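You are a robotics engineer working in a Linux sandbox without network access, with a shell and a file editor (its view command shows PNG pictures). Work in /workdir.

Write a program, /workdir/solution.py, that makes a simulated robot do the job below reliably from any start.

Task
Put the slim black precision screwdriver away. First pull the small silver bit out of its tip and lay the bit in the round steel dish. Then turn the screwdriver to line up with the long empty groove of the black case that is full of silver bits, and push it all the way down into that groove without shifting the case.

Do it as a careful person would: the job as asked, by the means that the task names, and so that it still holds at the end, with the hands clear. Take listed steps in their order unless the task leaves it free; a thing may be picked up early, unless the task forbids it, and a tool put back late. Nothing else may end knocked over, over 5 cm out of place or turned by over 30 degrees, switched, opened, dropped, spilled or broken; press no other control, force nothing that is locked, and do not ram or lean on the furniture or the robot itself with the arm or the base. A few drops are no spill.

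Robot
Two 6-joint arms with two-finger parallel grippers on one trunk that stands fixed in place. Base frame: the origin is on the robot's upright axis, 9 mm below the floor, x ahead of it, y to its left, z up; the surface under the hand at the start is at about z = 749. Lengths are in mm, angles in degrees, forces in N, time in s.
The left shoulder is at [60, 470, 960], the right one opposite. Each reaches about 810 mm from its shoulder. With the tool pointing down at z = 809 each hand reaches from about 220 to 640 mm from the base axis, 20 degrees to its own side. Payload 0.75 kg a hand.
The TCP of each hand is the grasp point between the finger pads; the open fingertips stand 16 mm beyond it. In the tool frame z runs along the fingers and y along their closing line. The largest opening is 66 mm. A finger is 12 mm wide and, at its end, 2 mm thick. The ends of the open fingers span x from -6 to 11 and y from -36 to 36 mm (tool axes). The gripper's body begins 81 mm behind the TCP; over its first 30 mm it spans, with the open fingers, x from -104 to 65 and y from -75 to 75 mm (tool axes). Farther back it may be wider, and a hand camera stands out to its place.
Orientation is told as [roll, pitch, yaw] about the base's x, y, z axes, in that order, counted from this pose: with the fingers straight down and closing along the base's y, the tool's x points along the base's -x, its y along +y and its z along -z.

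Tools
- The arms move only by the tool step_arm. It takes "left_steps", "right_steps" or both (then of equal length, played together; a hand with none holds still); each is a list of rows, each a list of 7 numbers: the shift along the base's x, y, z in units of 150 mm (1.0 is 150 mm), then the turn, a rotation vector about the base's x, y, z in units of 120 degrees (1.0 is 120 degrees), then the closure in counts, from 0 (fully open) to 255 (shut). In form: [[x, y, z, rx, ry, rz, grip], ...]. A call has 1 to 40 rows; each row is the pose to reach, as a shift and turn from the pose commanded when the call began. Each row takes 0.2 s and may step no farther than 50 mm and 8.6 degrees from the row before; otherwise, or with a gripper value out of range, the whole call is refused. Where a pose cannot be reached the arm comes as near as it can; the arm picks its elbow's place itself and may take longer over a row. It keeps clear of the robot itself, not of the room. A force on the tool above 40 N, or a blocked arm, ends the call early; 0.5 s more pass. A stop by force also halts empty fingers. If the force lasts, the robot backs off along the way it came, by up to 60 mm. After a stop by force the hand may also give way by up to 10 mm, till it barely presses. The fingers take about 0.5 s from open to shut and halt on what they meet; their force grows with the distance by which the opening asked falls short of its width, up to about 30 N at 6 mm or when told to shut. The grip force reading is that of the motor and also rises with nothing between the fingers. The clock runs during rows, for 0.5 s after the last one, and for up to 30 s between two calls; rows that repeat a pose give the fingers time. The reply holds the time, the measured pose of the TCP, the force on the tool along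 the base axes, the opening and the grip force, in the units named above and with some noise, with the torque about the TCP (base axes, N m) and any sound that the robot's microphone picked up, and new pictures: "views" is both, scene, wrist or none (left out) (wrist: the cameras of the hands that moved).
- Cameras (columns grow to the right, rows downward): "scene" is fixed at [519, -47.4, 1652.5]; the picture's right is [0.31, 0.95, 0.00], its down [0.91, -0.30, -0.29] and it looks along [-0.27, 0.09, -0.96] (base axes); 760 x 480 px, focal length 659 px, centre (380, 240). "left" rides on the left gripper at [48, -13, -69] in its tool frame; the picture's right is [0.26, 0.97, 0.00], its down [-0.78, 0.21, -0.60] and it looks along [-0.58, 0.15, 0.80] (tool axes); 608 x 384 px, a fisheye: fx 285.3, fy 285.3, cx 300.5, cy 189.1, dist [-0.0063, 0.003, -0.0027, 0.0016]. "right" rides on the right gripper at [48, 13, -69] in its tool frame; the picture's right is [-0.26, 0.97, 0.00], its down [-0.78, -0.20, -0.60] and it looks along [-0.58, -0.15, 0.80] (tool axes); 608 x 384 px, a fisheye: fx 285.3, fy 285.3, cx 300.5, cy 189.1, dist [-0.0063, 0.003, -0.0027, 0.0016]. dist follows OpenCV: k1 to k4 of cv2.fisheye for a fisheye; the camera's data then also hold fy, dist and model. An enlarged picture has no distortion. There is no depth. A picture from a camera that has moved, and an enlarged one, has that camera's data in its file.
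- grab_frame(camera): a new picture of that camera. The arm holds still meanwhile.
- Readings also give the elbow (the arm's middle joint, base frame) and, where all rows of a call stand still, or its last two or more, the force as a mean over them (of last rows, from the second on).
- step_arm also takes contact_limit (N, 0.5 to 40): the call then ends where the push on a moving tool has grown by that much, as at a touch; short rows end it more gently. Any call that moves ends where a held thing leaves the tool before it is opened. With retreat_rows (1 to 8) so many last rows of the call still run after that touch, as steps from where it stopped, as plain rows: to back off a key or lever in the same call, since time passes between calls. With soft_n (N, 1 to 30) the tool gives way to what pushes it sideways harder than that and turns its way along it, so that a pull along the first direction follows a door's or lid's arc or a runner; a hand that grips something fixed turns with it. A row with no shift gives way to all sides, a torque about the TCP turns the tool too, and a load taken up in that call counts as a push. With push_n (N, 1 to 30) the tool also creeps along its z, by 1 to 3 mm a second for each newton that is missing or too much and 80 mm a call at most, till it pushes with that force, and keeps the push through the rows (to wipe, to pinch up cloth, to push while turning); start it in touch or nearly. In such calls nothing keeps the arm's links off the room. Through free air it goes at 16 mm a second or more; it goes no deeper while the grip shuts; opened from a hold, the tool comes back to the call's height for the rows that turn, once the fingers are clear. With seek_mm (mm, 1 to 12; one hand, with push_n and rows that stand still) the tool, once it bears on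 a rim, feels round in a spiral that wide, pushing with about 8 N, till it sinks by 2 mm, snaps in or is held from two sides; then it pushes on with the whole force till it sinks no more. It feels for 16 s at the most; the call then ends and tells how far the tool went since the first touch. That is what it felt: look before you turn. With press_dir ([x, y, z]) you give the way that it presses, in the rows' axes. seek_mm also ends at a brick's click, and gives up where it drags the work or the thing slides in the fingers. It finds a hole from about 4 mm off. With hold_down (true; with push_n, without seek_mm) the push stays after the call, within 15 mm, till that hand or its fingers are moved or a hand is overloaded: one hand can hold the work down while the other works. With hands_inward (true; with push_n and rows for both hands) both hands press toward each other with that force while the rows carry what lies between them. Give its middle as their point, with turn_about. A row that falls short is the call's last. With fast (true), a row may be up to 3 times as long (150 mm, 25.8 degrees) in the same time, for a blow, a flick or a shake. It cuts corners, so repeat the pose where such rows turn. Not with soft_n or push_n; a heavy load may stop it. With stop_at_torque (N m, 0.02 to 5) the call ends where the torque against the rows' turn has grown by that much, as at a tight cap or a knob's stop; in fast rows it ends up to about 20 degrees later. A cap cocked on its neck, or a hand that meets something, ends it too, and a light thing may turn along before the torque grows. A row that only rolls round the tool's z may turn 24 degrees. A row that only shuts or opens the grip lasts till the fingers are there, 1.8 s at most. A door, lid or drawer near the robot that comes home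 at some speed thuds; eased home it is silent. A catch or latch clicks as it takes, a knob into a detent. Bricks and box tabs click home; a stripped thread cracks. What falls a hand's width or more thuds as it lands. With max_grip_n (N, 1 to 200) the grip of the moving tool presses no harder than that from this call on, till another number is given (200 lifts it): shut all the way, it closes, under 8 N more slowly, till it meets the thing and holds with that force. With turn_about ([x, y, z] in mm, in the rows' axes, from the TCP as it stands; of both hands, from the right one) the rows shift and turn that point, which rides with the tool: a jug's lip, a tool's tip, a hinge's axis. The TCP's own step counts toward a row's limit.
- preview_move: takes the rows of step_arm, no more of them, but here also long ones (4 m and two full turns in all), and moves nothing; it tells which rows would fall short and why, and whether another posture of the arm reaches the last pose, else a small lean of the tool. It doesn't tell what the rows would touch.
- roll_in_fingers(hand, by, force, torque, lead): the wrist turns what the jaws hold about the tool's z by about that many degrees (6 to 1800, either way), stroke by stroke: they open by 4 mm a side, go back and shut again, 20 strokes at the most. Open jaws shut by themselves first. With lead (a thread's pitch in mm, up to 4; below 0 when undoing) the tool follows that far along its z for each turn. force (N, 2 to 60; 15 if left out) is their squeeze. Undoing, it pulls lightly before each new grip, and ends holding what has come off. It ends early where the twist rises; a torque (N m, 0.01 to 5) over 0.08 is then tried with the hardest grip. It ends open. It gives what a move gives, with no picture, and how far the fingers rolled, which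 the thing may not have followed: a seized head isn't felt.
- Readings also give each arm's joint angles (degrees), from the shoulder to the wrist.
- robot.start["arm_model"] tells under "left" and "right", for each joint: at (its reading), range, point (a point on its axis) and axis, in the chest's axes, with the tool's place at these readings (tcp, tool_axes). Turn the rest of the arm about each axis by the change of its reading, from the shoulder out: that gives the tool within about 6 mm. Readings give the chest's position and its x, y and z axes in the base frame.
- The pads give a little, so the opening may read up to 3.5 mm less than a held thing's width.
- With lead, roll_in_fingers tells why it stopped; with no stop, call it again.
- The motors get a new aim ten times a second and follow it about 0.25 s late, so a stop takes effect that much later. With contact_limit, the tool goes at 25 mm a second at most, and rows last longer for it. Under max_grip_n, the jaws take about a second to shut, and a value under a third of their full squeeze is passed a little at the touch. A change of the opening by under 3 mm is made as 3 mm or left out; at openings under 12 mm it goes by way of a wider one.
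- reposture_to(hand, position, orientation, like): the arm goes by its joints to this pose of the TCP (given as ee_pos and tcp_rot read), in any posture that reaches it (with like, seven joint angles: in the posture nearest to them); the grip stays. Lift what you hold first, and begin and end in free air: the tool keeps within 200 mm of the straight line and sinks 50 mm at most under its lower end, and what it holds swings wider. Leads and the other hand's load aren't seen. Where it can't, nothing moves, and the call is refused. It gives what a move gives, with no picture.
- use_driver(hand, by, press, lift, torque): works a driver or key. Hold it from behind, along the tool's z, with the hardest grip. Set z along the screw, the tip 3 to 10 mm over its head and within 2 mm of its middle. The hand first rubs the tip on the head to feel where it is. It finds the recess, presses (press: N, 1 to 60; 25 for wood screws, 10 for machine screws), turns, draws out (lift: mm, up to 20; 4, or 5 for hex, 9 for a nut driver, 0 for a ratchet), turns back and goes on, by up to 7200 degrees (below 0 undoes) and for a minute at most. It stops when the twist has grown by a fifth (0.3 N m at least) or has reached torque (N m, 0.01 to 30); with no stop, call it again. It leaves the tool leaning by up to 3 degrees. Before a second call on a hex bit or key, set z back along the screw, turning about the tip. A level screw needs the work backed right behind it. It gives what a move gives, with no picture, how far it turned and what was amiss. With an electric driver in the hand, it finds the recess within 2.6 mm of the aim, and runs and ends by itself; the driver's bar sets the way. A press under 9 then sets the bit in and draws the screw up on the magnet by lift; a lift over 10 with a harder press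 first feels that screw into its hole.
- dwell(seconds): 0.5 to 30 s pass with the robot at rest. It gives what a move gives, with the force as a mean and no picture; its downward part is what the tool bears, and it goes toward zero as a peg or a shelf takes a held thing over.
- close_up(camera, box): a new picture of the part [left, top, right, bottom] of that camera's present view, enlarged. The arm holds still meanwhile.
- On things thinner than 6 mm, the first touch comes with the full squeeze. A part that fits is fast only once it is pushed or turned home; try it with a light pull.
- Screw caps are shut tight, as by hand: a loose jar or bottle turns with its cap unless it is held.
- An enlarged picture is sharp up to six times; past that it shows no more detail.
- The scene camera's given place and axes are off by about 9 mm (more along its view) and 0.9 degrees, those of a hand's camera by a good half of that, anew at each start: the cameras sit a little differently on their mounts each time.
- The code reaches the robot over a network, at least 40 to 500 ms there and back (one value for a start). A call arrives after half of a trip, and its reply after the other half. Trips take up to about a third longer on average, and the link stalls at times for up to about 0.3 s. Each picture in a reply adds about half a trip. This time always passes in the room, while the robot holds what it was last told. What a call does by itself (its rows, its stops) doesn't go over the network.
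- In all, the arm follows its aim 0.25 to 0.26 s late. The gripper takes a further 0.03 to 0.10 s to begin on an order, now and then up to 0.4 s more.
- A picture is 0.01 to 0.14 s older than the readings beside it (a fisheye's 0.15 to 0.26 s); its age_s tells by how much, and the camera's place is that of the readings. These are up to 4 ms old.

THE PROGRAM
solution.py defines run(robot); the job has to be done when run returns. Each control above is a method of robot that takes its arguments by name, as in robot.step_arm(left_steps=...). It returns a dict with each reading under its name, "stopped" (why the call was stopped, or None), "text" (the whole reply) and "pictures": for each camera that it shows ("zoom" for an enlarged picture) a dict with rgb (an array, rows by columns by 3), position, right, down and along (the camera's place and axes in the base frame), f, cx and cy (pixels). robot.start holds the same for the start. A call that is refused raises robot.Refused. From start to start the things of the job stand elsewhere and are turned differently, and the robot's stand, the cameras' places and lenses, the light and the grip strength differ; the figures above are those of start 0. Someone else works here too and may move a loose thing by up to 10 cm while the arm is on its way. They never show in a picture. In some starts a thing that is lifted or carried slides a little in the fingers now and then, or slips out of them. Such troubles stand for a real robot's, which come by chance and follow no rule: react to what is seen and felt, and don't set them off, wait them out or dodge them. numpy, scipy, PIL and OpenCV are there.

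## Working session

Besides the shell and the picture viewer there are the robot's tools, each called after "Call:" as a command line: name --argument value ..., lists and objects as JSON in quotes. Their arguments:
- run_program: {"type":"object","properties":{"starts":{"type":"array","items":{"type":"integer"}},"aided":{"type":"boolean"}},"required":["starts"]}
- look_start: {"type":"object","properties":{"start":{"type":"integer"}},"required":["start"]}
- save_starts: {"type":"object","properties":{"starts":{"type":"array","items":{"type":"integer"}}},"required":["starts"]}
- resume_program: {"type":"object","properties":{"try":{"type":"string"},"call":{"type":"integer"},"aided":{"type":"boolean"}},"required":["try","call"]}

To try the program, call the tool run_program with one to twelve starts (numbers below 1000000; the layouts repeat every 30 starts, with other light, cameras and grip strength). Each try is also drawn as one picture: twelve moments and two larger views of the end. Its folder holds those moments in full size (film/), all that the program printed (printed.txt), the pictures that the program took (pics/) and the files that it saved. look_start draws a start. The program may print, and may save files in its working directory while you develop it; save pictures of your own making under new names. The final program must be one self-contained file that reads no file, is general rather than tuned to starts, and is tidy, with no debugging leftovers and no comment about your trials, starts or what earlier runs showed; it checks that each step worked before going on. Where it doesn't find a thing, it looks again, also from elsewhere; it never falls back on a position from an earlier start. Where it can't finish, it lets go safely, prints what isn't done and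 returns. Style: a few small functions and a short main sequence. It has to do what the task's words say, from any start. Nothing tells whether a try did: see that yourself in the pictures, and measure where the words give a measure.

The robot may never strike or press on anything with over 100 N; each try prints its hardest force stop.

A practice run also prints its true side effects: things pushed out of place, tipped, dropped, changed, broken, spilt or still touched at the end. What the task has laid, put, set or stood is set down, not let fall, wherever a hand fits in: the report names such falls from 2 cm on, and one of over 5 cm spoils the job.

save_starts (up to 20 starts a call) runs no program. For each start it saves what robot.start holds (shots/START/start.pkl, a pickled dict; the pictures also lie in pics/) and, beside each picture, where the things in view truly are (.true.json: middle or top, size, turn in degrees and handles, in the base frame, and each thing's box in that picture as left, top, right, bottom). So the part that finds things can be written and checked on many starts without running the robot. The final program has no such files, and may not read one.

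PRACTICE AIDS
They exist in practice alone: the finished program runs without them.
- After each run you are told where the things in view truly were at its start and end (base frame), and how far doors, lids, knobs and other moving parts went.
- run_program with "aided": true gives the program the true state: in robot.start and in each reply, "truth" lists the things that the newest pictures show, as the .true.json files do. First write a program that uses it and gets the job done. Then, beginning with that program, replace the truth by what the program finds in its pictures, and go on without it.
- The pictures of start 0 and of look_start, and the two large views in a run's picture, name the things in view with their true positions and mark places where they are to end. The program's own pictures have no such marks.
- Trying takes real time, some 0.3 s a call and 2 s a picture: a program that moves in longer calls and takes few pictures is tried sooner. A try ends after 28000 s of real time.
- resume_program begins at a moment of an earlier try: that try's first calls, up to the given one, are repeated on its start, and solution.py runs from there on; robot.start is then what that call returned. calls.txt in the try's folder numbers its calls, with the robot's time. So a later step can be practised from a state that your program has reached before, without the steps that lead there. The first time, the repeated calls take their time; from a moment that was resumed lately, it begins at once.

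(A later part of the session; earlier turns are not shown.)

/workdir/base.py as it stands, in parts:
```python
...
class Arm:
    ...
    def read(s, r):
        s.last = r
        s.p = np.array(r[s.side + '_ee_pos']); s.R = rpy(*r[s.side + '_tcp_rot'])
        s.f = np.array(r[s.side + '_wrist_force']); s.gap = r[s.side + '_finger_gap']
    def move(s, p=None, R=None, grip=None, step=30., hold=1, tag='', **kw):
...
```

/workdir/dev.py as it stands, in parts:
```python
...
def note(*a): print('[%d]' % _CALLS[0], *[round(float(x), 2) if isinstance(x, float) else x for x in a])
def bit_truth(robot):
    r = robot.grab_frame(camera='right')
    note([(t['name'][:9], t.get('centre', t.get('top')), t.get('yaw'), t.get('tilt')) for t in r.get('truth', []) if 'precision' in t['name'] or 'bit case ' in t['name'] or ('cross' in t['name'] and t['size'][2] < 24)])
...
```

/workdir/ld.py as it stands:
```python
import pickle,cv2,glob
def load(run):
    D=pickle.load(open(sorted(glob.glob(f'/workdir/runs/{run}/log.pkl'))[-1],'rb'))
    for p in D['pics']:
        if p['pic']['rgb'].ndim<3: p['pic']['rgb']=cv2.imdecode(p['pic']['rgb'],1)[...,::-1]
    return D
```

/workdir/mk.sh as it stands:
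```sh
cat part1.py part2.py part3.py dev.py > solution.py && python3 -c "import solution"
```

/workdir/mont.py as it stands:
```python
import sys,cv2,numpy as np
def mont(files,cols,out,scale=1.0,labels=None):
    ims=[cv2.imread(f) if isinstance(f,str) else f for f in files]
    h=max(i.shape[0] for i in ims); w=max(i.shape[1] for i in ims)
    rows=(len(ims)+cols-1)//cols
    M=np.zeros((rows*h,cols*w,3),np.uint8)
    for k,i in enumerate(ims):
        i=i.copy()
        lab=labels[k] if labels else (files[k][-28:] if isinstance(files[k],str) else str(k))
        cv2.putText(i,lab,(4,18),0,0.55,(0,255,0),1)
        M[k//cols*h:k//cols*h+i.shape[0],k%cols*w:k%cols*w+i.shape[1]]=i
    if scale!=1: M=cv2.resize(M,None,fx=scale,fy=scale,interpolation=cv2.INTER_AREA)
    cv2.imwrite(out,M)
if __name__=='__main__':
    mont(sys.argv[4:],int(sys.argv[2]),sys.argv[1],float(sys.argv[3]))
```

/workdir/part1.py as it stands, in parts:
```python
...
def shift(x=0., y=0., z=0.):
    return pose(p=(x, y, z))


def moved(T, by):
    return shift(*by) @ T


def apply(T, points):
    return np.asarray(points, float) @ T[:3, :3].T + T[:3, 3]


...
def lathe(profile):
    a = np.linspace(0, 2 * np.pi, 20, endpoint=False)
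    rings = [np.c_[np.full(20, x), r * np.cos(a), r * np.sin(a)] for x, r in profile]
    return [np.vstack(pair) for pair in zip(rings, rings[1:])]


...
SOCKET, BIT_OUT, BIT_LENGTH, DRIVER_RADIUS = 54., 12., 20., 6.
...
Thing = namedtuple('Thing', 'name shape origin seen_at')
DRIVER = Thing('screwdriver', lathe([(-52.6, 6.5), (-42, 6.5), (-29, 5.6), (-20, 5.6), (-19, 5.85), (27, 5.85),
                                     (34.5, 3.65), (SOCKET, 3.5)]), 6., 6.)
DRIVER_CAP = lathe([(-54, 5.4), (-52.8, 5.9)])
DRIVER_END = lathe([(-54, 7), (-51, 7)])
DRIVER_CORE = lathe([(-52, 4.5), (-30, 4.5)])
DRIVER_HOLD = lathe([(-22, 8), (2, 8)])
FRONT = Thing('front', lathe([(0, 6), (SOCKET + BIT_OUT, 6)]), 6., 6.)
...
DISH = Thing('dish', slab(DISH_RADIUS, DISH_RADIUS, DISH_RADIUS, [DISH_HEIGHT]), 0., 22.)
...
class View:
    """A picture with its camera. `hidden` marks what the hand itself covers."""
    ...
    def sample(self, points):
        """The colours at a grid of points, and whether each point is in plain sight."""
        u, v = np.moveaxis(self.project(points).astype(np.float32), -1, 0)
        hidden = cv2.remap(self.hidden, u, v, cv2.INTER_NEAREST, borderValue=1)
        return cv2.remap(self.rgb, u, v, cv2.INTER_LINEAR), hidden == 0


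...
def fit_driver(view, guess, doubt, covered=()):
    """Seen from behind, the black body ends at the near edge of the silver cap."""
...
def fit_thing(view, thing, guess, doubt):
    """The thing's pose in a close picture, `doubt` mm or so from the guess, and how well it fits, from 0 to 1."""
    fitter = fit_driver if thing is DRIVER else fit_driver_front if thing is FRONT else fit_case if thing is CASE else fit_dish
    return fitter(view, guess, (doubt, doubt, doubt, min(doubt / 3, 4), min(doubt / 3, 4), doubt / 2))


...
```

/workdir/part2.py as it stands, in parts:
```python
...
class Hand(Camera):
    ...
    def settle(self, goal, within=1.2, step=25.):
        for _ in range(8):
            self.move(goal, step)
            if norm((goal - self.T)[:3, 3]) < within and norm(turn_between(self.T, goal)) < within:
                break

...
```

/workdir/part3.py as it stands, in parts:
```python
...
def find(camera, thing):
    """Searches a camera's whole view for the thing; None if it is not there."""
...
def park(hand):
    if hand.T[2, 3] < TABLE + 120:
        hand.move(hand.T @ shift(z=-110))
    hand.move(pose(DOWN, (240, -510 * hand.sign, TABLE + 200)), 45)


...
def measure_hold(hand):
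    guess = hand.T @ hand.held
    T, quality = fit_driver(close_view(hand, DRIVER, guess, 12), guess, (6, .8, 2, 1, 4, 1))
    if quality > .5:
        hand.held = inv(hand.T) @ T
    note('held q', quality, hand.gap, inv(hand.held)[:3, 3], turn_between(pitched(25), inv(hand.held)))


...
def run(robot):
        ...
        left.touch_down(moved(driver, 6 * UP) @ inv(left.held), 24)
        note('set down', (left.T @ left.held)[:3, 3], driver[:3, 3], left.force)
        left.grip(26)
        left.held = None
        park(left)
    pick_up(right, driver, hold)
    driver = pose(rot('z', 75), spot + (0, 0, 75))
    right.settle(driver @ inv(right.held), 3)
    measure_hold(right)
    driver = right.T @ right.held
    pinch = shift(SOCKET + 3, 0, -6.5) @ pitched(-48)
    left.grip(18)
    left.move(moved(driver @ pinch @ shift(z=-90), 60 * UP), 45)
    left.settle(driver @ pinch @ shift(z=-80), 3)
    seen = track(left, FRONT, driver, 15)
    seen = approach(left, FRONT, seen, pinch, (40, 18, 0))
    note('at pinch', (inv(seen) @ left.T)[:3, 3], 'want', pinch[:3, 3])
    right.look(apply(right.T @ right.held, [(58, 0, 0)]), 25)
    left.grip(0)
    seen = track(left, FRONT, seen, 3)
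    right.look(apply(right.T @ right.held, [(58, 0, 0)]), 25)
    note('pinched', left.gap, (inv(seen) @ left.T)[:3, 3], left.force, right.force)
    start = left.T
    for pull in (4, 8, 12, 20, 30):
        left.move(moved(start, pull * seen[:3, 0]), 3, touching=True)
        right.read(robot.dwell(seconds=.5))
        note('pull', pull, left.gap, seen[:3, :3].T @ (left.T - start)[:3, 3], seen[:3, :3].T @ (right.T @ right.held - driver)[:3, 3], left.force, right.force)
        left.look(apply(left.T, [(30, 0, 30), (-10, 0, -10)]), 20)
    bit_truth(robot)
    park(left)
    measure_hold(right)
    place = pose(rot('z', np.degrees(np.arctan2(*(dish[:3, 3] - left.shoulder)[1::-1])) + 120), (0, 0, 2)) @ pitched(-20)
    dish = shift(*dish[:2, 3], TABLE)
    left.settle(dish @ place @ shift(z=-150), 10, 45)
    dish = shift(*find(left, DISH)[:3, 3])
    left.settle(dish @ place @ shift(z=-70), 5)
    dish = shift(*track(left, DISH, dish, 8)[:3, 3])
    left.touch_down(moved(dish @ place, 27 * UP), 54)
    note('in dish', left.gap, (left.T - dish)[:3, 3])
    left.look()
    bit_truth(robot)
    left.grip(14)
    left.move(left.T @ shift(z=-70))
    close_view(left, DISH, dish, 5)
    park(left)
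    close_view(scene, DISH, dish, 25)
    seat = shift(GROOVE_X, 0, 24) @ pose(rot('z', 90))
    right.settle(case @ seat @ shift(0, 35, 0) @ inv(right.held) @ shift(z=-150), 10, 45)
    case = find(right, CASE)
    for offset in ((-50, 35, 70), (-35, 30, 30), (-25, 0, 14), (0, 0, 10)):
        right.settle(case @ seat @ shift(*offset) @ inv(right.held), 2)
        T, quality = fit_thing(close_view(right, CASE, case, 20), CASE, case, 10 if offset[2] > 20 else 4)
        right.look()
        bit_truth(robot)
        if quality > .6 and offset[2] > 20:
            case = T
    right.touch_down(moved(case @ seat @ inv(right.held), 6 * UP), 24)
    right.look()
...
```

View /workdir/v/a.png

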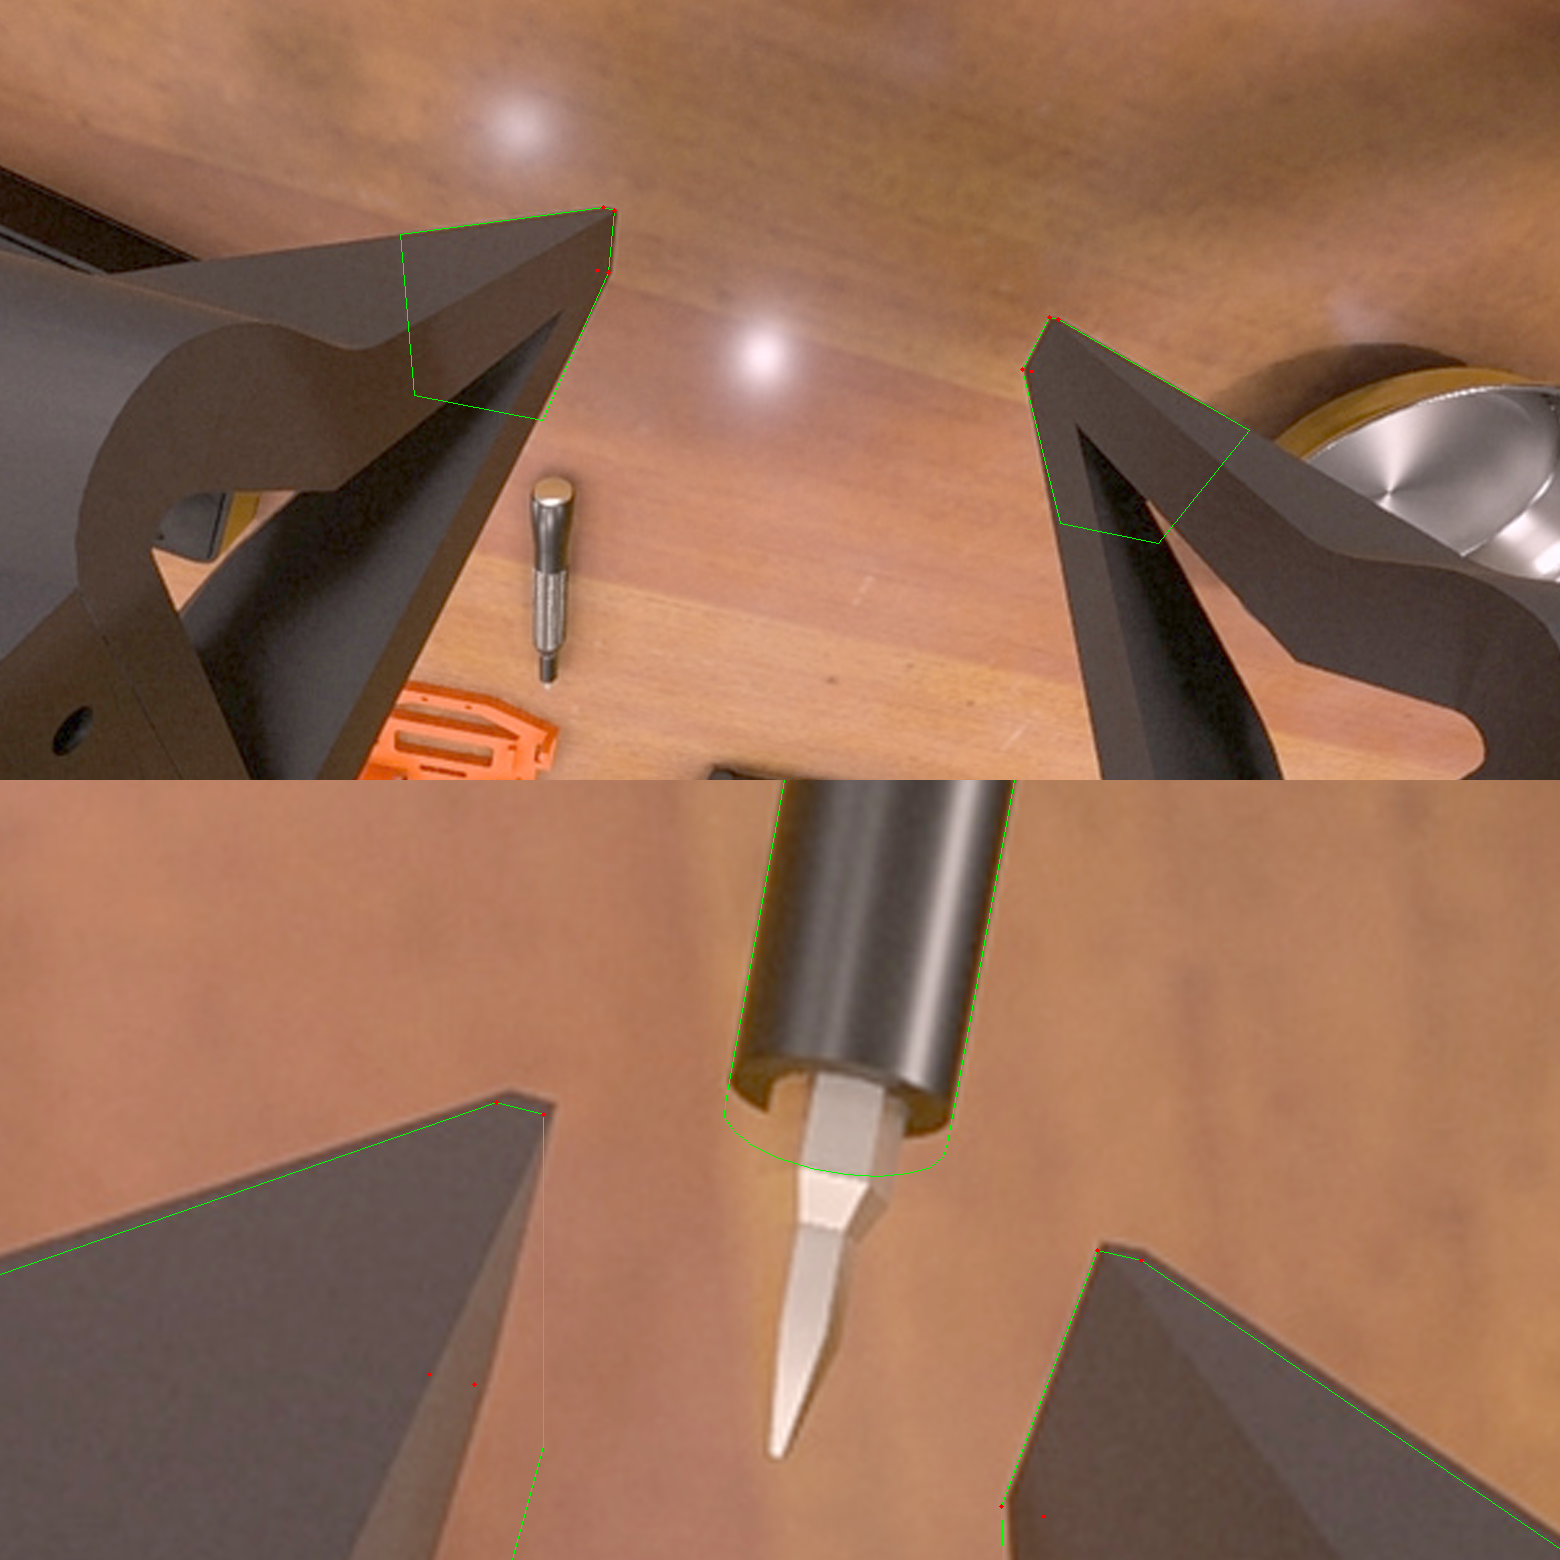

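```bash
cd /workdir && cat > t11.py <<'E'
import sys
exec(open('part1.py').read())
from ld import load
np.set_printoptions(precision=1,suppress=True,linewidth=170)
D=load('015_start1')
for neck in ((3.65,3.5,5.85,27,34.5),(3.85,3.72,5.85,27,34.5),(3.85,3.72,5.95,27.5,35),(3.85,3.72,6.0,27.5,35)):
    DRIVER=DRIVER._replace(shape=lathe([(-52.6, 6.5), (-42, 6.5), (-29, 5.6), (-19, 5.6), (-18, neck[2]), (neck[3], neck[2]),(neck[4], neck[0]), (SOCKET, neck[1])]))
    DRIVER_HOLD=lathe([(-22, 8), (2, 8)])+lathe([(54,2.4),(66,2.4)])
    print(neck); G=None
    for n in (26,27,28,29,31):
        v=View(D['pics'][n]['pic']); e=[e for e in D['log'] if e.get('n')==n][0]; v.hidden=np.unpackbits(e['hidden'])[:v.hidden.size].reshape(v.hidden.shape)
        T,q=fit_thing(v,FRONT,e['guess'] if G is None else G,e['doubt']); G=T
        print(' ',n,'q %.2f'%q,'slope %.1f'%np.degrees(np.arcsin(T[2,0])),apply(T,(54,0,0)),apply(inv(e['T'])@T,(54,0,0)))
    for n in (13,14,15,16,24,25):
        v=View(D['pics'][n]['pic']); e=max([e for e in D['log'] if e.get('n')==n],key=lambda e:e['q']); v.hidden=np.unpackbits(e['hidden'])[:v.hidden.size].reshape(v.hidden.shape)
        T,q=fit_thing(v,DRIVER,e['guess'],e['doubt']) if np.isscalar(e['doubt']) else fit_driver(v,e['guess'],e['doubt'])
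        print(' ',n,'q %.2f -> %.2f'%(e['q'],q),'slope %.1f'%np.degrees(np.arcsin(T[2,0])),(inv(e['T'])@T)[:3,3])
E
python3 t11.py
```

```text
(3.65, 3.5, 5.85, 27, 34.5)
  26 q 0.89 slope 3.4 [353.2  77.  807.9] [54.   0.  -1.4]
  27 q 0.93 slope 4.3 [355.2  76.8 808. ] [54.2  0.1 -1.3]
  28 q 0.96 slope 4.6 [355.5  76.6 808. ] [53.8  0.2 -1.3]
  29 q 0.95 slope 4.8 [355.4  75.5 807.7] [53.7  0.2 -1.1]
  31 q 0.96 slope 4.9 [356.9  75.3 807.8] [54.   0.1 -1. ]
  13 q 0.82 -> 0.82 slope -1.0 [ 0.1 -0.  -0.1]
  14 q 0.89 -> 0.89 slope -1.7 [-0.1  0.   0. ]
  15 q 0.84 -> 0.84 slope -1.1 [-0.  0.  0.]
  16 q 0.84 -> 0.84 slope -0.5 [-0.  0.  0.]
  24 q 0.93 -> 0.93 slope -1.1 [0.  0.  0.1]
  25 q 0.90 -> 0.92 slope 0.7 [ 0. -0.  0.]
(3.85, 3.72, 5.85, 27, 34.5)
  26 q 0.92 slope 3.7 [352.5  75.3 805.7] [51.9  0.1 -3.5]
  27 q 0.91 slope 3.1 [354.3  75.2 804.5] [52.   0.5 -4.5]
  28 q 0.95 slope 2.7 [354.6  75.5 804.8] [52.1  0.6 -4.3]
  29 q 0.95 slope 2.2 [354.6  74.7 804.5] [52.4  0.6 -4.2]
  31 q 0.96 slope 1.9 [356.   74.5 804.3] [52.6  0.6 -4.3]
  13 q 0.82 -> 0.82 slope -1.1 [ 0.3 -0.1 -0.5]
  14 q 0.89 -> 0.90 slope -1.8 [-0.  -0.  -0.1]
  15 q 0.84 -> 0.83 slope -1.2 [-0.   0.  -0.2]
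  16 q 0.84 -> 0.82 slope -0.6 [-0.1  0.  -0.1]
  24 q 0.93 -> 0.93 slope -1.1 [0.  0.  0.1]
  25 q 0.90 -> 0.92 slope 0.7 [ 0. -0.  0.]
(3.85, 3.72, 5.95, 27.5, 35)
  26 q 0.94 slope 3.5 [351.8  73.8 804.2] [50.2  0.2 -4.8]
  27 q 0.98 slope 3.8 [353.7  73.9 803.5] [50.5  0.5 -5.3]
  28 q 0.99 slope 3.7 [354.   74.4 803.8] [50.8  0.8 -5.1]
  29 q 0.99 slope 3.6 [354.1  73.5 803.8] [51.   0.7 -4.7]
  31 q 0.99 slope 3.5 [355.5  73.3 803.6] [51.2  0.7 -4.9]
  13 q 0.82 -> 0.82 slope -1.1 [ 0.7 -0.2 -0.9]
  14 q 0.89 -> 0.90 slope -1.7 [ 0.3 -0.1 -0.6]
  15 q 0.84 -> 0.84 slope -1.2 [ 0.  -0.1 -0.3]
  16 q 0.84 -> 0.81 slope -0.6 [-0.  -0.  -0.2]
  24 q 0.93 -> 0.89 slope -1.0 [0.  0.1 0.1]
  25 q 0.90 -> 0.98 slope 0.2 [ 0.8 -0.1 -0.5]
(3.85, 3.72, 6.0, 27.5, 35)
  26 q 0.93 slope 3.1 [351.5  73.1 803. ] [49.4  0.2 -6. ]
  27 q 0.98 slope 3.4 [353.5  73.6 802.6] [50.   0.6 -6.2]
  28 q 0.99 slope 3.4 [353.8  74.2 803.1] [50.4  0.9 -5.8]
  29 q 0.99 slope 3.4 [353.9  73.4 803.2] [50.7  0.8 -5.3]
  31 q 0.99 slope 3.3 [355.3  73.2 803. ] [51.   0.8 -5.4]
  13 q 0.82 -> 0.81 slope -1.1 [ 0.6 -0.2 -0.9]
  14 q 0.89 -> 0.90 slope -1.7 [ 0.4 -0.1 -0.7]
  15 q 0.84 -> 0.83 slope -1.2 [ 0.1 -0.1 -0.4]
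  16 q 0.84 -> 0.80 slope -0.6 [ 0.  -0.1 -0.3]
  24 q 0.93 -> 0.89 slope -1.1 [0.  0.1 0.1]
  25 q 0.90 -> 0.96 slope 0.0 [ 0.7 -0.1 -0.6]
```

```bash
cd /workdir && python3 - <<'E'
s=open('part1.py').read()
a=s.index("DRIVER = Thing("); b=s.index("DRIVER_CAP =")
s=s[:a]+"""DRIVER = Thing('screwdriver', lathe([(-52.6, 6.5), (-42, 6.5), (-29, 5.6), (-19, 5.6), (-18, 5.95), (27.5, 5.95),
                                     (35, 3.85), (SOCKET, 3.72)]), 6., 6.)
"""+s[b:]
s=s.replace("DRIVER_HOLD = lathe([(-22, 8), (2, 8)])","DRIVER_HOLD = lathe([(-22, 8), (2, 8)]) + lathe([(SOCKET, 2.4), (SOCKET + BIT_OUT, 2.4)])")
open('part1.py','w').write(s)
E
cat > t12.py <<'E'
exec(open('part1.py').read())
import pickle
from mont import mont
ims=[]
for s in range(30):
    v=View(pickle.load(open(f'shots/{s}/start.pkl','rb'))['pictures']['scene'])
    X,Y=np.meshgrid(np.arange(680,100,-2.6),np.arange(560,-400,-2.6),indexing='ij')
    rgb,_=v.sample(np.dstack([X,Y,0*X+745])); im=np.clip(255*(rgb[...,::-1]/255)**.8,0,255).astype(np.uint8).copy()
    for x,y in ((340,15),(260,-130)): cv2.circle(im,(int((560-y)/2.6),int((680-x)/2.6)),3,(0,255,0),-1)
    ims.append(im)
mont(ims,5,'v/a.png')
E
python3 t12.py
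```

```text
(no output)
```

View /workdir/v/a.png

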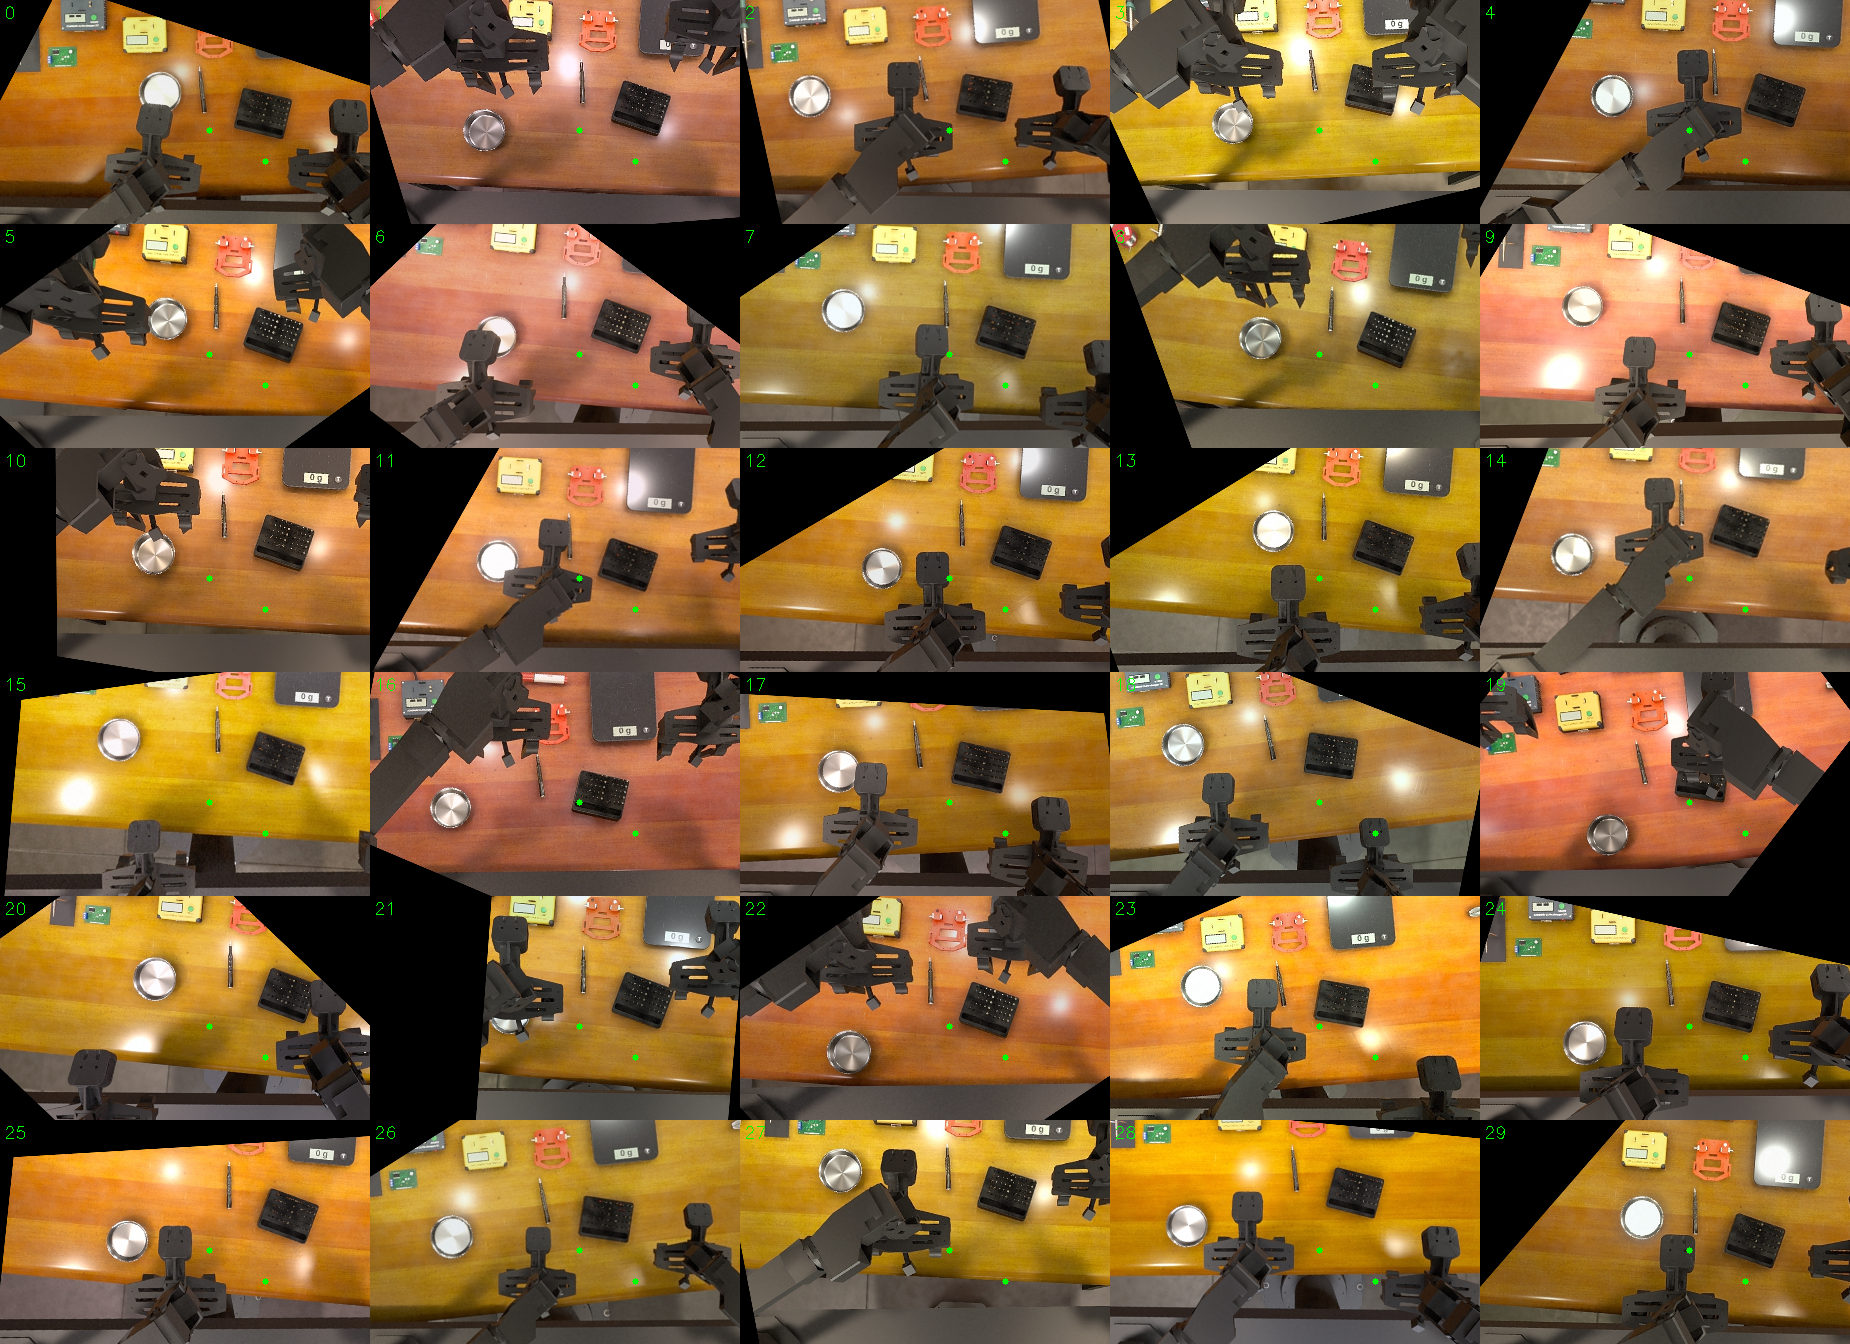

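```bash
cd /workdir && python3 - <<'E'
s=open('part3.py').read()
s=s.replace("shift(SOCKET + 3, 0, -6.5)","shift(SOCKET + 4.5, 0, -4.5)")
s=s.replace("""    for pull in (4, 8, 12, 20, 30):
        left.move(moved(start, pull * seen[:3, 0]), 3, touching=True)
        right.read(robot.dwell(seconds=.5))
        note('pull', pull, left.gap, seen[:3, :3].T @ (left.T - start)[:3, 3], seen[:3, :3].T @ (right.T @ right.held - driver)[:3, 3], left.force, right.force)
""","""    for pull in (28,):
        left.move(moved(start, pull * seen[:3, 0]), 3, touching=True)
        note('pull', pull, left.gap, seen[:3, :3].T @ (left.T - start)[:3, 3], left.force)
""")
s=s.replace("""    bit_truth(robot)
    park(left)
    measure_hold(right)
""","""    measure_hold(right)
""")
s=s.replace("""    left.settle(dish @ place @ shift(z=-150), 10, 45)
    dish = shift(*find(left, DISH)[:3, 3])
    left.settle(dish @ place @ shift(z=-70), 5)
""","""    left.settle(dish @ place @ shift(-25, 0, -100), 10)
    dish = shift(*find(left, DISH)[:3, 3])
    left.settle(dish @ place @ shift(z=-55), 5)
""")
s=s.replace("right.settle(case @ seat @ shift(0, 35, 0) @ inv(right.held) @ shift(z=-150), 10, 45)","right.settle(case @ seat @ shift(-70, 35, 90) @ inv(right.held), 10)")
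s=s.replace("((-50, 35, 70), (-35, 30, 30),","((-40, 30, 35),")
open('part3.py','w').write(s)
E
sh mk.sh
```

```text
(no output)
```

Call:
run_program --starts '[0,2,4]' --aided true

```text
start 0: the program ran to its end; ended at 85 s after 64 calls; force stops 0; side effects: none; picture: runs/016_start0/film.png
truly, at the start (base frame, mm): precision screwdriver middle [449.0, 29.0, 755.0], turned 7.0 degrees; steel parts dish middle [447.0, 133.0, 764.0], turned 165.0 degrees; bit case groove top [362.0, -120.0, 756.0], turned 168.0 degrees; nut socket bit middle [371.0, -175.0, 770.0], turned 168.0 degrees; nut socket bit middle [385.0, -178.0, 770.0], turned 168.0 degrees; nut socket bit middle [400.0, -181.0, 770.0], turned 168.0 degrees; nut socket bit middle [414.0, -184.0, 770.0], turned 168.0 degrees; thick hex bit middle [374.0, -164.0, 770.0], turned 168.0 degrees; thick hex bit middle [388.0, -167.0, 770.0], turned 168.0 degrees; thick hex bit middle [402.0, -170.0, 770.0], turned 168.0 degrees; nut socket bit middle [428.0, -187.0, 770.0], turned 168.0 degrees; pointed bit middle [392.0, -79.0, 770.0], turned 168.0 degrees; thin hex bit middle [376.0, -154.0, 770.0], turned 168.0 degrees; thin hex bit middle [390.0, -157.0, 770.0], turned 168.0 degrees; thick hex bit middle [416.0, -174.0, 770.0], turned 168.0 degrees; thin hex bit middle [404.0, -160.0, 770.0], turned 168.0 degrees
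truly, at the end (base frame, mm): precision screwdriver middle [434.0, 51.0, 755.0], turned -90.0 degrees; steel parts dish middle [447.0, 133.0, 764.0], turned 165.0 degrees; bit case groove top [362.0, -120.0, 756.0], turned 168.0 degrees; cross-head bit middle [490.0, 50.0, 755.0], turned -90.0 degrees; pointed bit middle [392.0, -79.0, 770.0], turned 168.0 degrees; pointed bit middle [407.0, -82.0, 770.0], turned 168.0 degrees; pointed bit middle [421.0, -85.0, 770.0], turned 168.0 degrees; pointed bit middle [435.0, -88.0, 770.0], turned 168.0 degrees; pointed bit middle [449.0, -92.0, 770.0], turned 168.0 degrees; flat-tip bit middle [404.0, -93.0, 770.0], turned 168.0 degrees; flat-tip bit middle [418.0, -96.0, 770.0], turned 168.0 degrees; flat-tip bit middle [433.0, -99.0, 770.0], turned 168.0 degrees; thin hex bit middle [388.0, -100.0, 770.0], turned 168.0 degrees; thin hex bit middle [402.0, -104.0, 770.0], turned 168.0 degrees; thin hex bit middle [416.0, -107.0, 770.0], turned 168.0 degrees; thin hex bit middle [430.0, -110.0, 770.0], turned 168.0 degrees
d: thud
[33] STOPPED stopped in row 5 (right hand): the held thing left the tool; the commanded pose is now the measured one
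[33] the right arm was stopped: stopped in row 5 (right hand): the held thing left the tool; the commanded pose is now the measured one
   #19 screw d12 q0.74 [428.4  60.8 763. ] [-18.1  -3.7  17. ] [-0.4  3.7  0.9]
   #19 screw d12 q0.75 [428.2  60.7 763.2] [-0.6  0.2 -4.8] [-0.4  3.8  0.9]
   #20 screw d10 q0.82 [432.7  61.6 759.2] [ 4.6  0.9 -4. ] [ 0.1 -0.7 -0.4]
   #21 screw d8 q0.80 [434.7  61.3 758.7] [ 2.  -0.3 -0.5] [ 0.1 -1.2  0.1]
[43]    down 0 -20.86 -1.37 [-15.5 -27.8   6.4]
[44]    down 3 0.21 1.84 [-1.4 -0.1  6.8]
[45]    down 6 0.0 4.84 [-17.5 -28.3   9.8]
   #22 screw d4 q0.79 [434.3  60.7 758.2] [-0.4 -0.6 -0.5] [ 0.  -0.5  0. ]
[46] at grasp [-7.9  0.  -4.5] want [-8.   0.  -3.9] [-17.5 -28.3   9.8]
   #23 in hand
[48] held q 0.78 11.3 [-7.5  0.1 -3.6] [ 0.1 -1.2 -0.1]
[49] STOPPED stopped in row 5 (right hand): the held thing left the tool; the commanded pose is now the measured one
[49] the right arm was stopped: stopped in row 5 (right hand): the held thing left the tool; the commanded pose is now the measured one
   #25 screw d12 q0.85 [426.8  58.1 760.3] [-9.2 -0.4 14.3] [-0.2  2.8 -1.8]
   #25 screw d12 q0.83 [427.   58.1 760. ] [-25.2  -3.2  36. ] [-0.2  2.6 -1.8]
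   #25 screw d12 q0.85 [426.7  58.1 760.5] [ 6.9  2.4 -7.5] [-0.2  2.8 -1.8]
   #26 screw d9 q0.90 [429.4  58.8 759. ] [ 2.8  0.7 -1.5] [ 0.  -0.4 -0. ]
   #27 screw d8 q0.80 [430.8  58.6 758.5] [ 1.4 -0.2 -0.5] [ 0.  -0.7 -0. ]
[58]    down 0 -20.53 0.26 [-16.7 -28.8   4.7]
[59]    down 3 -1.3 1.96 [-10.9 -17.3   5.9]
[60]    down 6 0.01 4.97 [3.7 9.  7.1]
   #28 screw d4 q0.79 [430.4  57.9 758.2] [-0.4 -0.8 -0.4] [ 0.  -0.4 -0.1]
[61] at grasp [-7.4  1.7 -4.5] want [-8.   0.  -3.9] [3.7 9.  7.1]
   #29 in hand
[63] held q 0.75 11.3 [-7.1  0.1 -4. ] [ 0.2 -0.8 -0. ]
[64] STOPPED stopped in row 5 (right hand): the held thing left the tool; the commanded pose is now the measured one
[64] the right arm was stopped: stopped in row 5 (right hand): the held thing left the tool; the commanded pose is now the measured one
Traceback (most recent call last):
  File "solution.py", line 720, in run
    try: _run(_Robot(robot))
         ~~~~^^^^^^^^^^^^^^^
  File "solution.py", line 628, in run
    pick_up(right, driver, hold)
    ~~~~~~~^^^^^^^^^^^^^^^^^^^^^
  File "solution.py", line 589, in pick_up
    raise Trouble('no pick')
<run_path>.Trouble: no pick

start 2: the program ran to its end; ended at 171 s after 112 calls; force stops 0; side effects: driver is still touched; driver/cap is still touched; picture: runs/016_start2/film.png
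truly, at the start (base frame, mm): precision screwdriver middle [467.0, 92.0, 748.0], turned 10.0 degrees; steel parts dish middle [420.0, 387.0, 757.0], turned 12.0 degrees; bit case groove top [386.0, -60.0, 749.0], turned 170.0 degrees; nut socket bit middle [397.0, -115.0, 763.0], turned 170.0 degrees; nut socket bit middle [411.0, -118.0, 763.0], turned 170.0 degrees; nut socket bit middle [407.0, -61.0, 763.0], turned 170.0 degrees; thick hex bit middle [413.0, -107.0, 763.0], turned 170.0 degrees; nut socket bit middle [426.0, -120.0, 763.0], turned 170.0 degrees; nut socket bit middle [421.0, -64.0, 763.0], turned 170.0 degrees; nut socket bit middle [440.0, -123.0, 763.0], turned 170.0 degrees; nut socket bit middle [435.0, -67.0, 763.0], turned 170.0 degrees; bit case middle [421.0, -67.0, 752.0], turned 170.0 degrees; nut socket bit middle [450.0, -69.0, 763.0], turned 170.0 degrees; nut socket bit middle [454.0, -125.0, 763.0], turned 170.0 degrees; kitchen scale tare button middle [595.0, -178.0, 761.0], slid to -0.0 (shut 0.0, open 2.0); checker test button middle [594.0, 214.0, 770.0], slid to -0.0 (shut 0.0, open 2.0)
truly, at the end (base frame, mm): precision screwdriver middle [308.0, 67.0, 820.0], turned -23.0 degrees; steel parts dish middle [420.0, 387.0, 757.0], turned 12.0 degrees; bit case groove top [386.0, -60.0, 749.0], turned 170.0 degrees; cross-head bit middle [426.0, 385.0, 758.0], turned 18.0 degrees; motor driver board middle [537.0, 460.0, 747.0], turned 5.0 degrees; pointed bit middle [414.0, -18.0, 763.0], turned 170.0 degrees; thin hex bit middle [411.0, -40.0, 763.0], turned 170.0 degrees; pointed bit middle [429.0, -21.0, 763.0], turned 170.0 degrees; thick hex bit middle [409.0, -51.0, 763.0], turned 170.0 degrees; flat-tip bit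 middle [427.0, -32.0, 763.0], turned 170.0 degrees; thin hex bit middle [425.0, -42.0, 763.0], turned 170.0 degrees; pointed bit middle [443.0, -24.0, 763.0], turned 170.0 degrees; flat-tip bit middle [441.0, -34.0, 763.0], turned 170.0 degrees; thin hex bit middle [439.0, -45.0, 763.0], turned 170.0 degrees; pointed bit middle [457.0, -26.0, 763.0], turned 170.0 degrees; bit case middle [421.0, -67.0, 752.0], turned 170.0 degrees
truly, parts that move: kitchen scale tare button slides from 0 (shut) to 2 (open) mm: -0 at the start, -0 to -0 on the way, -0 at the end; checker test button slides from 0 (shut) to 2 (open) mm: -0 at the start, -0 to -0 on the way, -0 at the end; charger start button slides from 0 (shut) to 2 (open) mm: -0 at the start, -0 to -0 on the way, -0 at the end
 [ -7.6 -21.4   6.3]
[74]    down 3 -0.7 2.61 [1.7 6.1 9.8]
[75]    down 6 0.0 5.61 [-3.4 -6.1 11.3]
   #30 screw d4 q0.82 [319.4  64.1 747.2] [0.8 1.3 0.1] [ 0.  -0.1 -0.2]
[76] at grasp [-7.9 -0.5 -4.3] want [-8.   0.  -3.9] [-3.4 -6.1 11.3]
   #31 in hand
[78] held q 0.55 11.4 [-8.2  0.2 -3.2] [-0.  -1.  -0.2]
   #32 in hand
[80] held q 0.88 11.4 [-5.3 -0.6 -5.6] [-0.8 -0.3 -0.3]
   #33 in hand
[83] held q 0.96 11.3 [-4.9 -0.6 -5.2] [-1.1 -0.1 -0.6]
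   #34 front d15 q0.82 [299.5  74.6 812. ] [-11.7  20.7  -5.6] [ 5.5 -1.7 -5.1]
   #35 front d6 q0.97 [300.6  71.5 814.3] [ 1.1 -3.1  2.3] [ 0.2 -0.1  0.1]
   #36 front d5 q0.95 [300.3  70.3 814.8] [-0.2 -1.1  0.5] [ 0.1 -0.  -0. ]
   #37 front d4 q0.97 [299.8  69.3 815.5] [-0.5 -1.1  0.7] [ 0.1 -0.  -0.1]
[93] at pinch [59.5  0.  -5.7] want [58.5  0.  -4.5]
   #39 front d3 q0.95 [299.2  69.3 815.1] [-0.6  0.  -0.3] [ 0.  -0.   0.2]
[97] pinched 3.1 [59.6 -0.4 -5.6] [-4.1  2.8 -0.3] [ -7.4 -14.6   1.9]
[98] SOUND heard: pop
[98] pull 28 3.1 [28.1 -1.9  3.2] [11.4 -7.9 -9.6]
   #42 in hand
[100] held q 0.95 11.3 [-5.2 -1.2 -5.3] [-1.1  0.6 -0.3]
   #44 dish d12 q1.00 [418.2 393.5 749.9] [4.7 0.5 9.9] [ 2.9 -1.2  0.1]
   #44 dish d12 q0.69 [412.3 387.3 735.6] [ 0.2 -2.3 17.6] [ 0.1 -1.1 -0. ]
   #44 dish d12 q1.00 [418.2 393.5 749.9] [  3.3  -2.9 -12.1] [ 2.9 -1.2  0.1]
   #45 dish d8 q0.99 [418.8 390.7 749.8] [ 0.6 -2.8 -0.1] [ 1.5 -0.5 -0. ]
[106]    down 0 -25.56 -0.31 [-10.7   0.2   4.8]
[107]    down 3 -3.95 -1.26 [-13.2  -1.    3.5]
[108]    down 6 -1.54 0.2 [-7.1  0.   5.9]
[109]    down 9 -2.18 1.02 [ 2.6 -0.4  4.5]
[110]    down 12 -3.76 0.26 [-7.1 -0.6  4.4]
[111]    down 15 -2.41 0.85 [ 0.6 -0.4  5.4]
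[112] STOPPED stopped in row 3 (left hand): the held thing left the tool; the commanded pose is now the measured one
Traceback (most recent call last):
  File "solution.py", line 720, in run
    try: _run(_Robot(robot))
         ~~~~^^^^^^^^^^^^^^^
  File "solution.py", line 657, in run
    left.touch_down(moved(dish @ place, 27 * UP), 54)
    ~~~~~~~~~~~~~~~^^^^^^^^^^^^^^^^^^^^^^^^^^^^^^^^^^
  File "solution.py", line 488, in touch_down
    self.move(moved(goal, -depth * UP), 8, touching=True)
    ~~~~~~~~~^^^^^^^^^^^^^^^^^^^^^^^^^^^^^^^^^^^^^^^^^^^^
  File "solution.py", line 469, in move
    raise Trouble(f'the {self.name} arm was stopped: {stopped}')
<run_path>.Trouble: the left arm was stopped: stopped in row 3 (left hand): the held thing left the tool; the commanded pose is now the measured one

start 4: the program ran to its end; ended at 46 s after 31 calls; force stops 0; side effects: none; picture: runs/016_start4/film.png
truly, at the start (base frame, mm): precision screwdriver middle [459.0, -21.0, 753.0], turned 2.0 degrees; steel parts dish middle [404.0, 241.0, 761.0], turned 173.0 degrees; bit case groove top [358.0, -162.0, 753.0], turned 162.0 degrees; nut socket bit middle [416.0, -235.0, 768.0], turned 162.0 degrees; nut socket bit middle [402.0, -231.0, 768.0], turned 162.0 degrees; kitchen scale tare button middle [548.0, -307.0, 766.0], slid to -0.0 (shut 0.0, open 2.0); thick hex bit middle [420.0, -225.0, 768.0], turned 162.0 degrees; nut socket bit middle [389.0, -226.0, 768.0], turned 162.0 degrees; thick hex bit middle [406.0, -221.0, 768.0], turned 162.0 degrees; nut socket bit middle [375.0, -222.0, 767.0], turned 162.0 degrees; thin hex bit middle [423.0, -215.0, 768.0], turned 162.0 degrees; thick hex bit middle [392.0, -216.0, 768.0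], turned 162.0 degrees; thin hex bit middle [409.0, -210.0, 768.0], turned 162.0 degrees; nut socket bit middle [361.0, -217.0, 768.0], turned 162.0 degrees; thick hex bit middle [378.0, -211.0, 768.0], turned 162.0 degrees; thin hex bit middle [396.0, -206.0, 768.0], turned 162.0 degrees
truly, at the end (base frame, mm): precision screwdriver middle [459.0, -21.0, 753.0], turned 2.0 degrees; steel parts dish middle [404.0, 241.0, 761.0], turned 173.0 degrees; bit case groove top [358.0, -162.0, 753.0], turned 162.0 degrees; pointed bit middle [392.0, -124.0, 768.0], turned 162.0 degrees; pointed bit middle [406.0, -129.0, 768.0], turned 162.0 degrees; pointed bit middle [420.0, -133.0, 768.0], turned 162.0 degrees; pointed bit middle [433.0, -138.0, 768.0], turned 162.0 degrees; flat-tip bit middle [402.0, -139.0, 768.0], turned 162.0 degrees; flat-tip bit middle [416.0, -144.0, 768.0], turned 162.0 degrees; pointed bit middle [447.0, -142.0, 768.0], turned 162.0 degrees; flat-tip bit middle [430.0, -148.0, 768.0], turned 162.0 degrees; thin hex bit middle [385.0, -145.0, 768.0], turned 162.0 degrees; thin hex bit middle [399.0, -149.0, 768.0], turned 162.0 degrees; thin hex bit middle [413.0, -154.0, 768.0], turned 162.0 degrees; thin hex bit middle [426.0, -158.0, 768.0], turned 162.0 degrees; thick hex bit middle [382.0, -155.0, 768.0], turned 162.0 degrees
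truly, parts that move: kitchen scale tare button slides from 0 (shut) to 2 (open) mm: -0 at the start, -0 to -0 on the way, -0 at the end
   #5 screw d12 q0.98 [486.8 -47.1 758.4] [-4.7 -0.6 12.4] [-0.1  3.1  2. ]
   #5 screw d12 q0.99 [487.4 -47.8 752.9] [-6.4  1.6 28.9] [-0.   0.9  2.3]
   #5 screw d12 q0.98 [486.1 -46.2 764.6] [-3.1 -2.7 -3.4] [-0.1  5.   1.7]
   #7 case d12 q0.62 [ 420.6 -202.   743.3] [4.1 0.5 3.3] [-3.9 -0.2  1.7]
   #7 case d12 q0.62 [ 420.6 -202.   743.3] [ 3.6  6.9 25.3] [-3.9 -0.2  1.7]
   #7 case d12 q0.62 [ 420.6 -202.   743.3] [  4.7  -5.9 -18.7] [-3.9 -0.2  1.7]
   #7 case d12 q0.91 [ 420.2 -199.9  748.9] [3.7 2.6 8.9] [-0.7 -2.2  2. ]
   #7 case d12 q0.91 [ 420.2 -199.9  748.9] [ 3.1  9.  30.9] [-0.7 -2.1  2. ]
   #7 case d12 q0.91 [ 420.2 -199.9  748.9] [  4.3  -3.8 -13.1] [-0.6 -2.2  2. ]
   #10 dish d12 q1.00 [429.5 211.4 761.2] [-0.5 -4.6 21.2] [-0.8  0.3  0. ]
   #10 dish d12 q1.00 [429.6 211.5 760.8] [-1.3 -7.5 42.8] [-0.6  0.2 -0. ]
   #10 dish d12 q1.00 [429.5 211.2 761.6] [ 0.4 -1.8 -0.4] [-0.9  0.3 -0. ]
[11] spot [340.   10.5 740. ]
[13] True [ 0.8 -0.3 16.9] 616.47
[17] False [ 0.  0. 16.] 532.07
   #16 screw d12 q0.63 [444.1  -3.  753.2] [-26.4  -3.    7.2] [-0.6  5.5  1.5]
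[25] the right hand does not reach far enough
   #19 screw d12 q0.62 [447.5  -2.  752.5] [-20.   -2.    6.5] [-1.   9.1  2.1]
Traceback (most recent call last):
  File "solution.py", line 720, in run
    try: _run(_Robot(robot))
         ~~~~^^^^^^^^^^^^^^^
  File "solution.py", line 628, in run
    pick_up(right, driver, hold)
    ~~~~~~~^^^^^^^^^^^^^^^^^^^^^
  File "solution.py", line 585, in pick_up
    return pick_once(hand, seen, hold)
  File "solution.py", line 595, in pick_once
    seen = approach(hand, DRIVER, find(hand, DRIVER), hold, (65, 22))
  File "solution.py", line 555, in approach
    hand.settle(seen @ goal @ shift(z=-distance), 1 + distance / 15)
                ~~~~~^~~~~~
ValueError: matmul: Input operand 0 does not have enough dimensions (has 0, gufunc core with signature (n?,k),(k,m?)->(n?,m?) requires 1)
```

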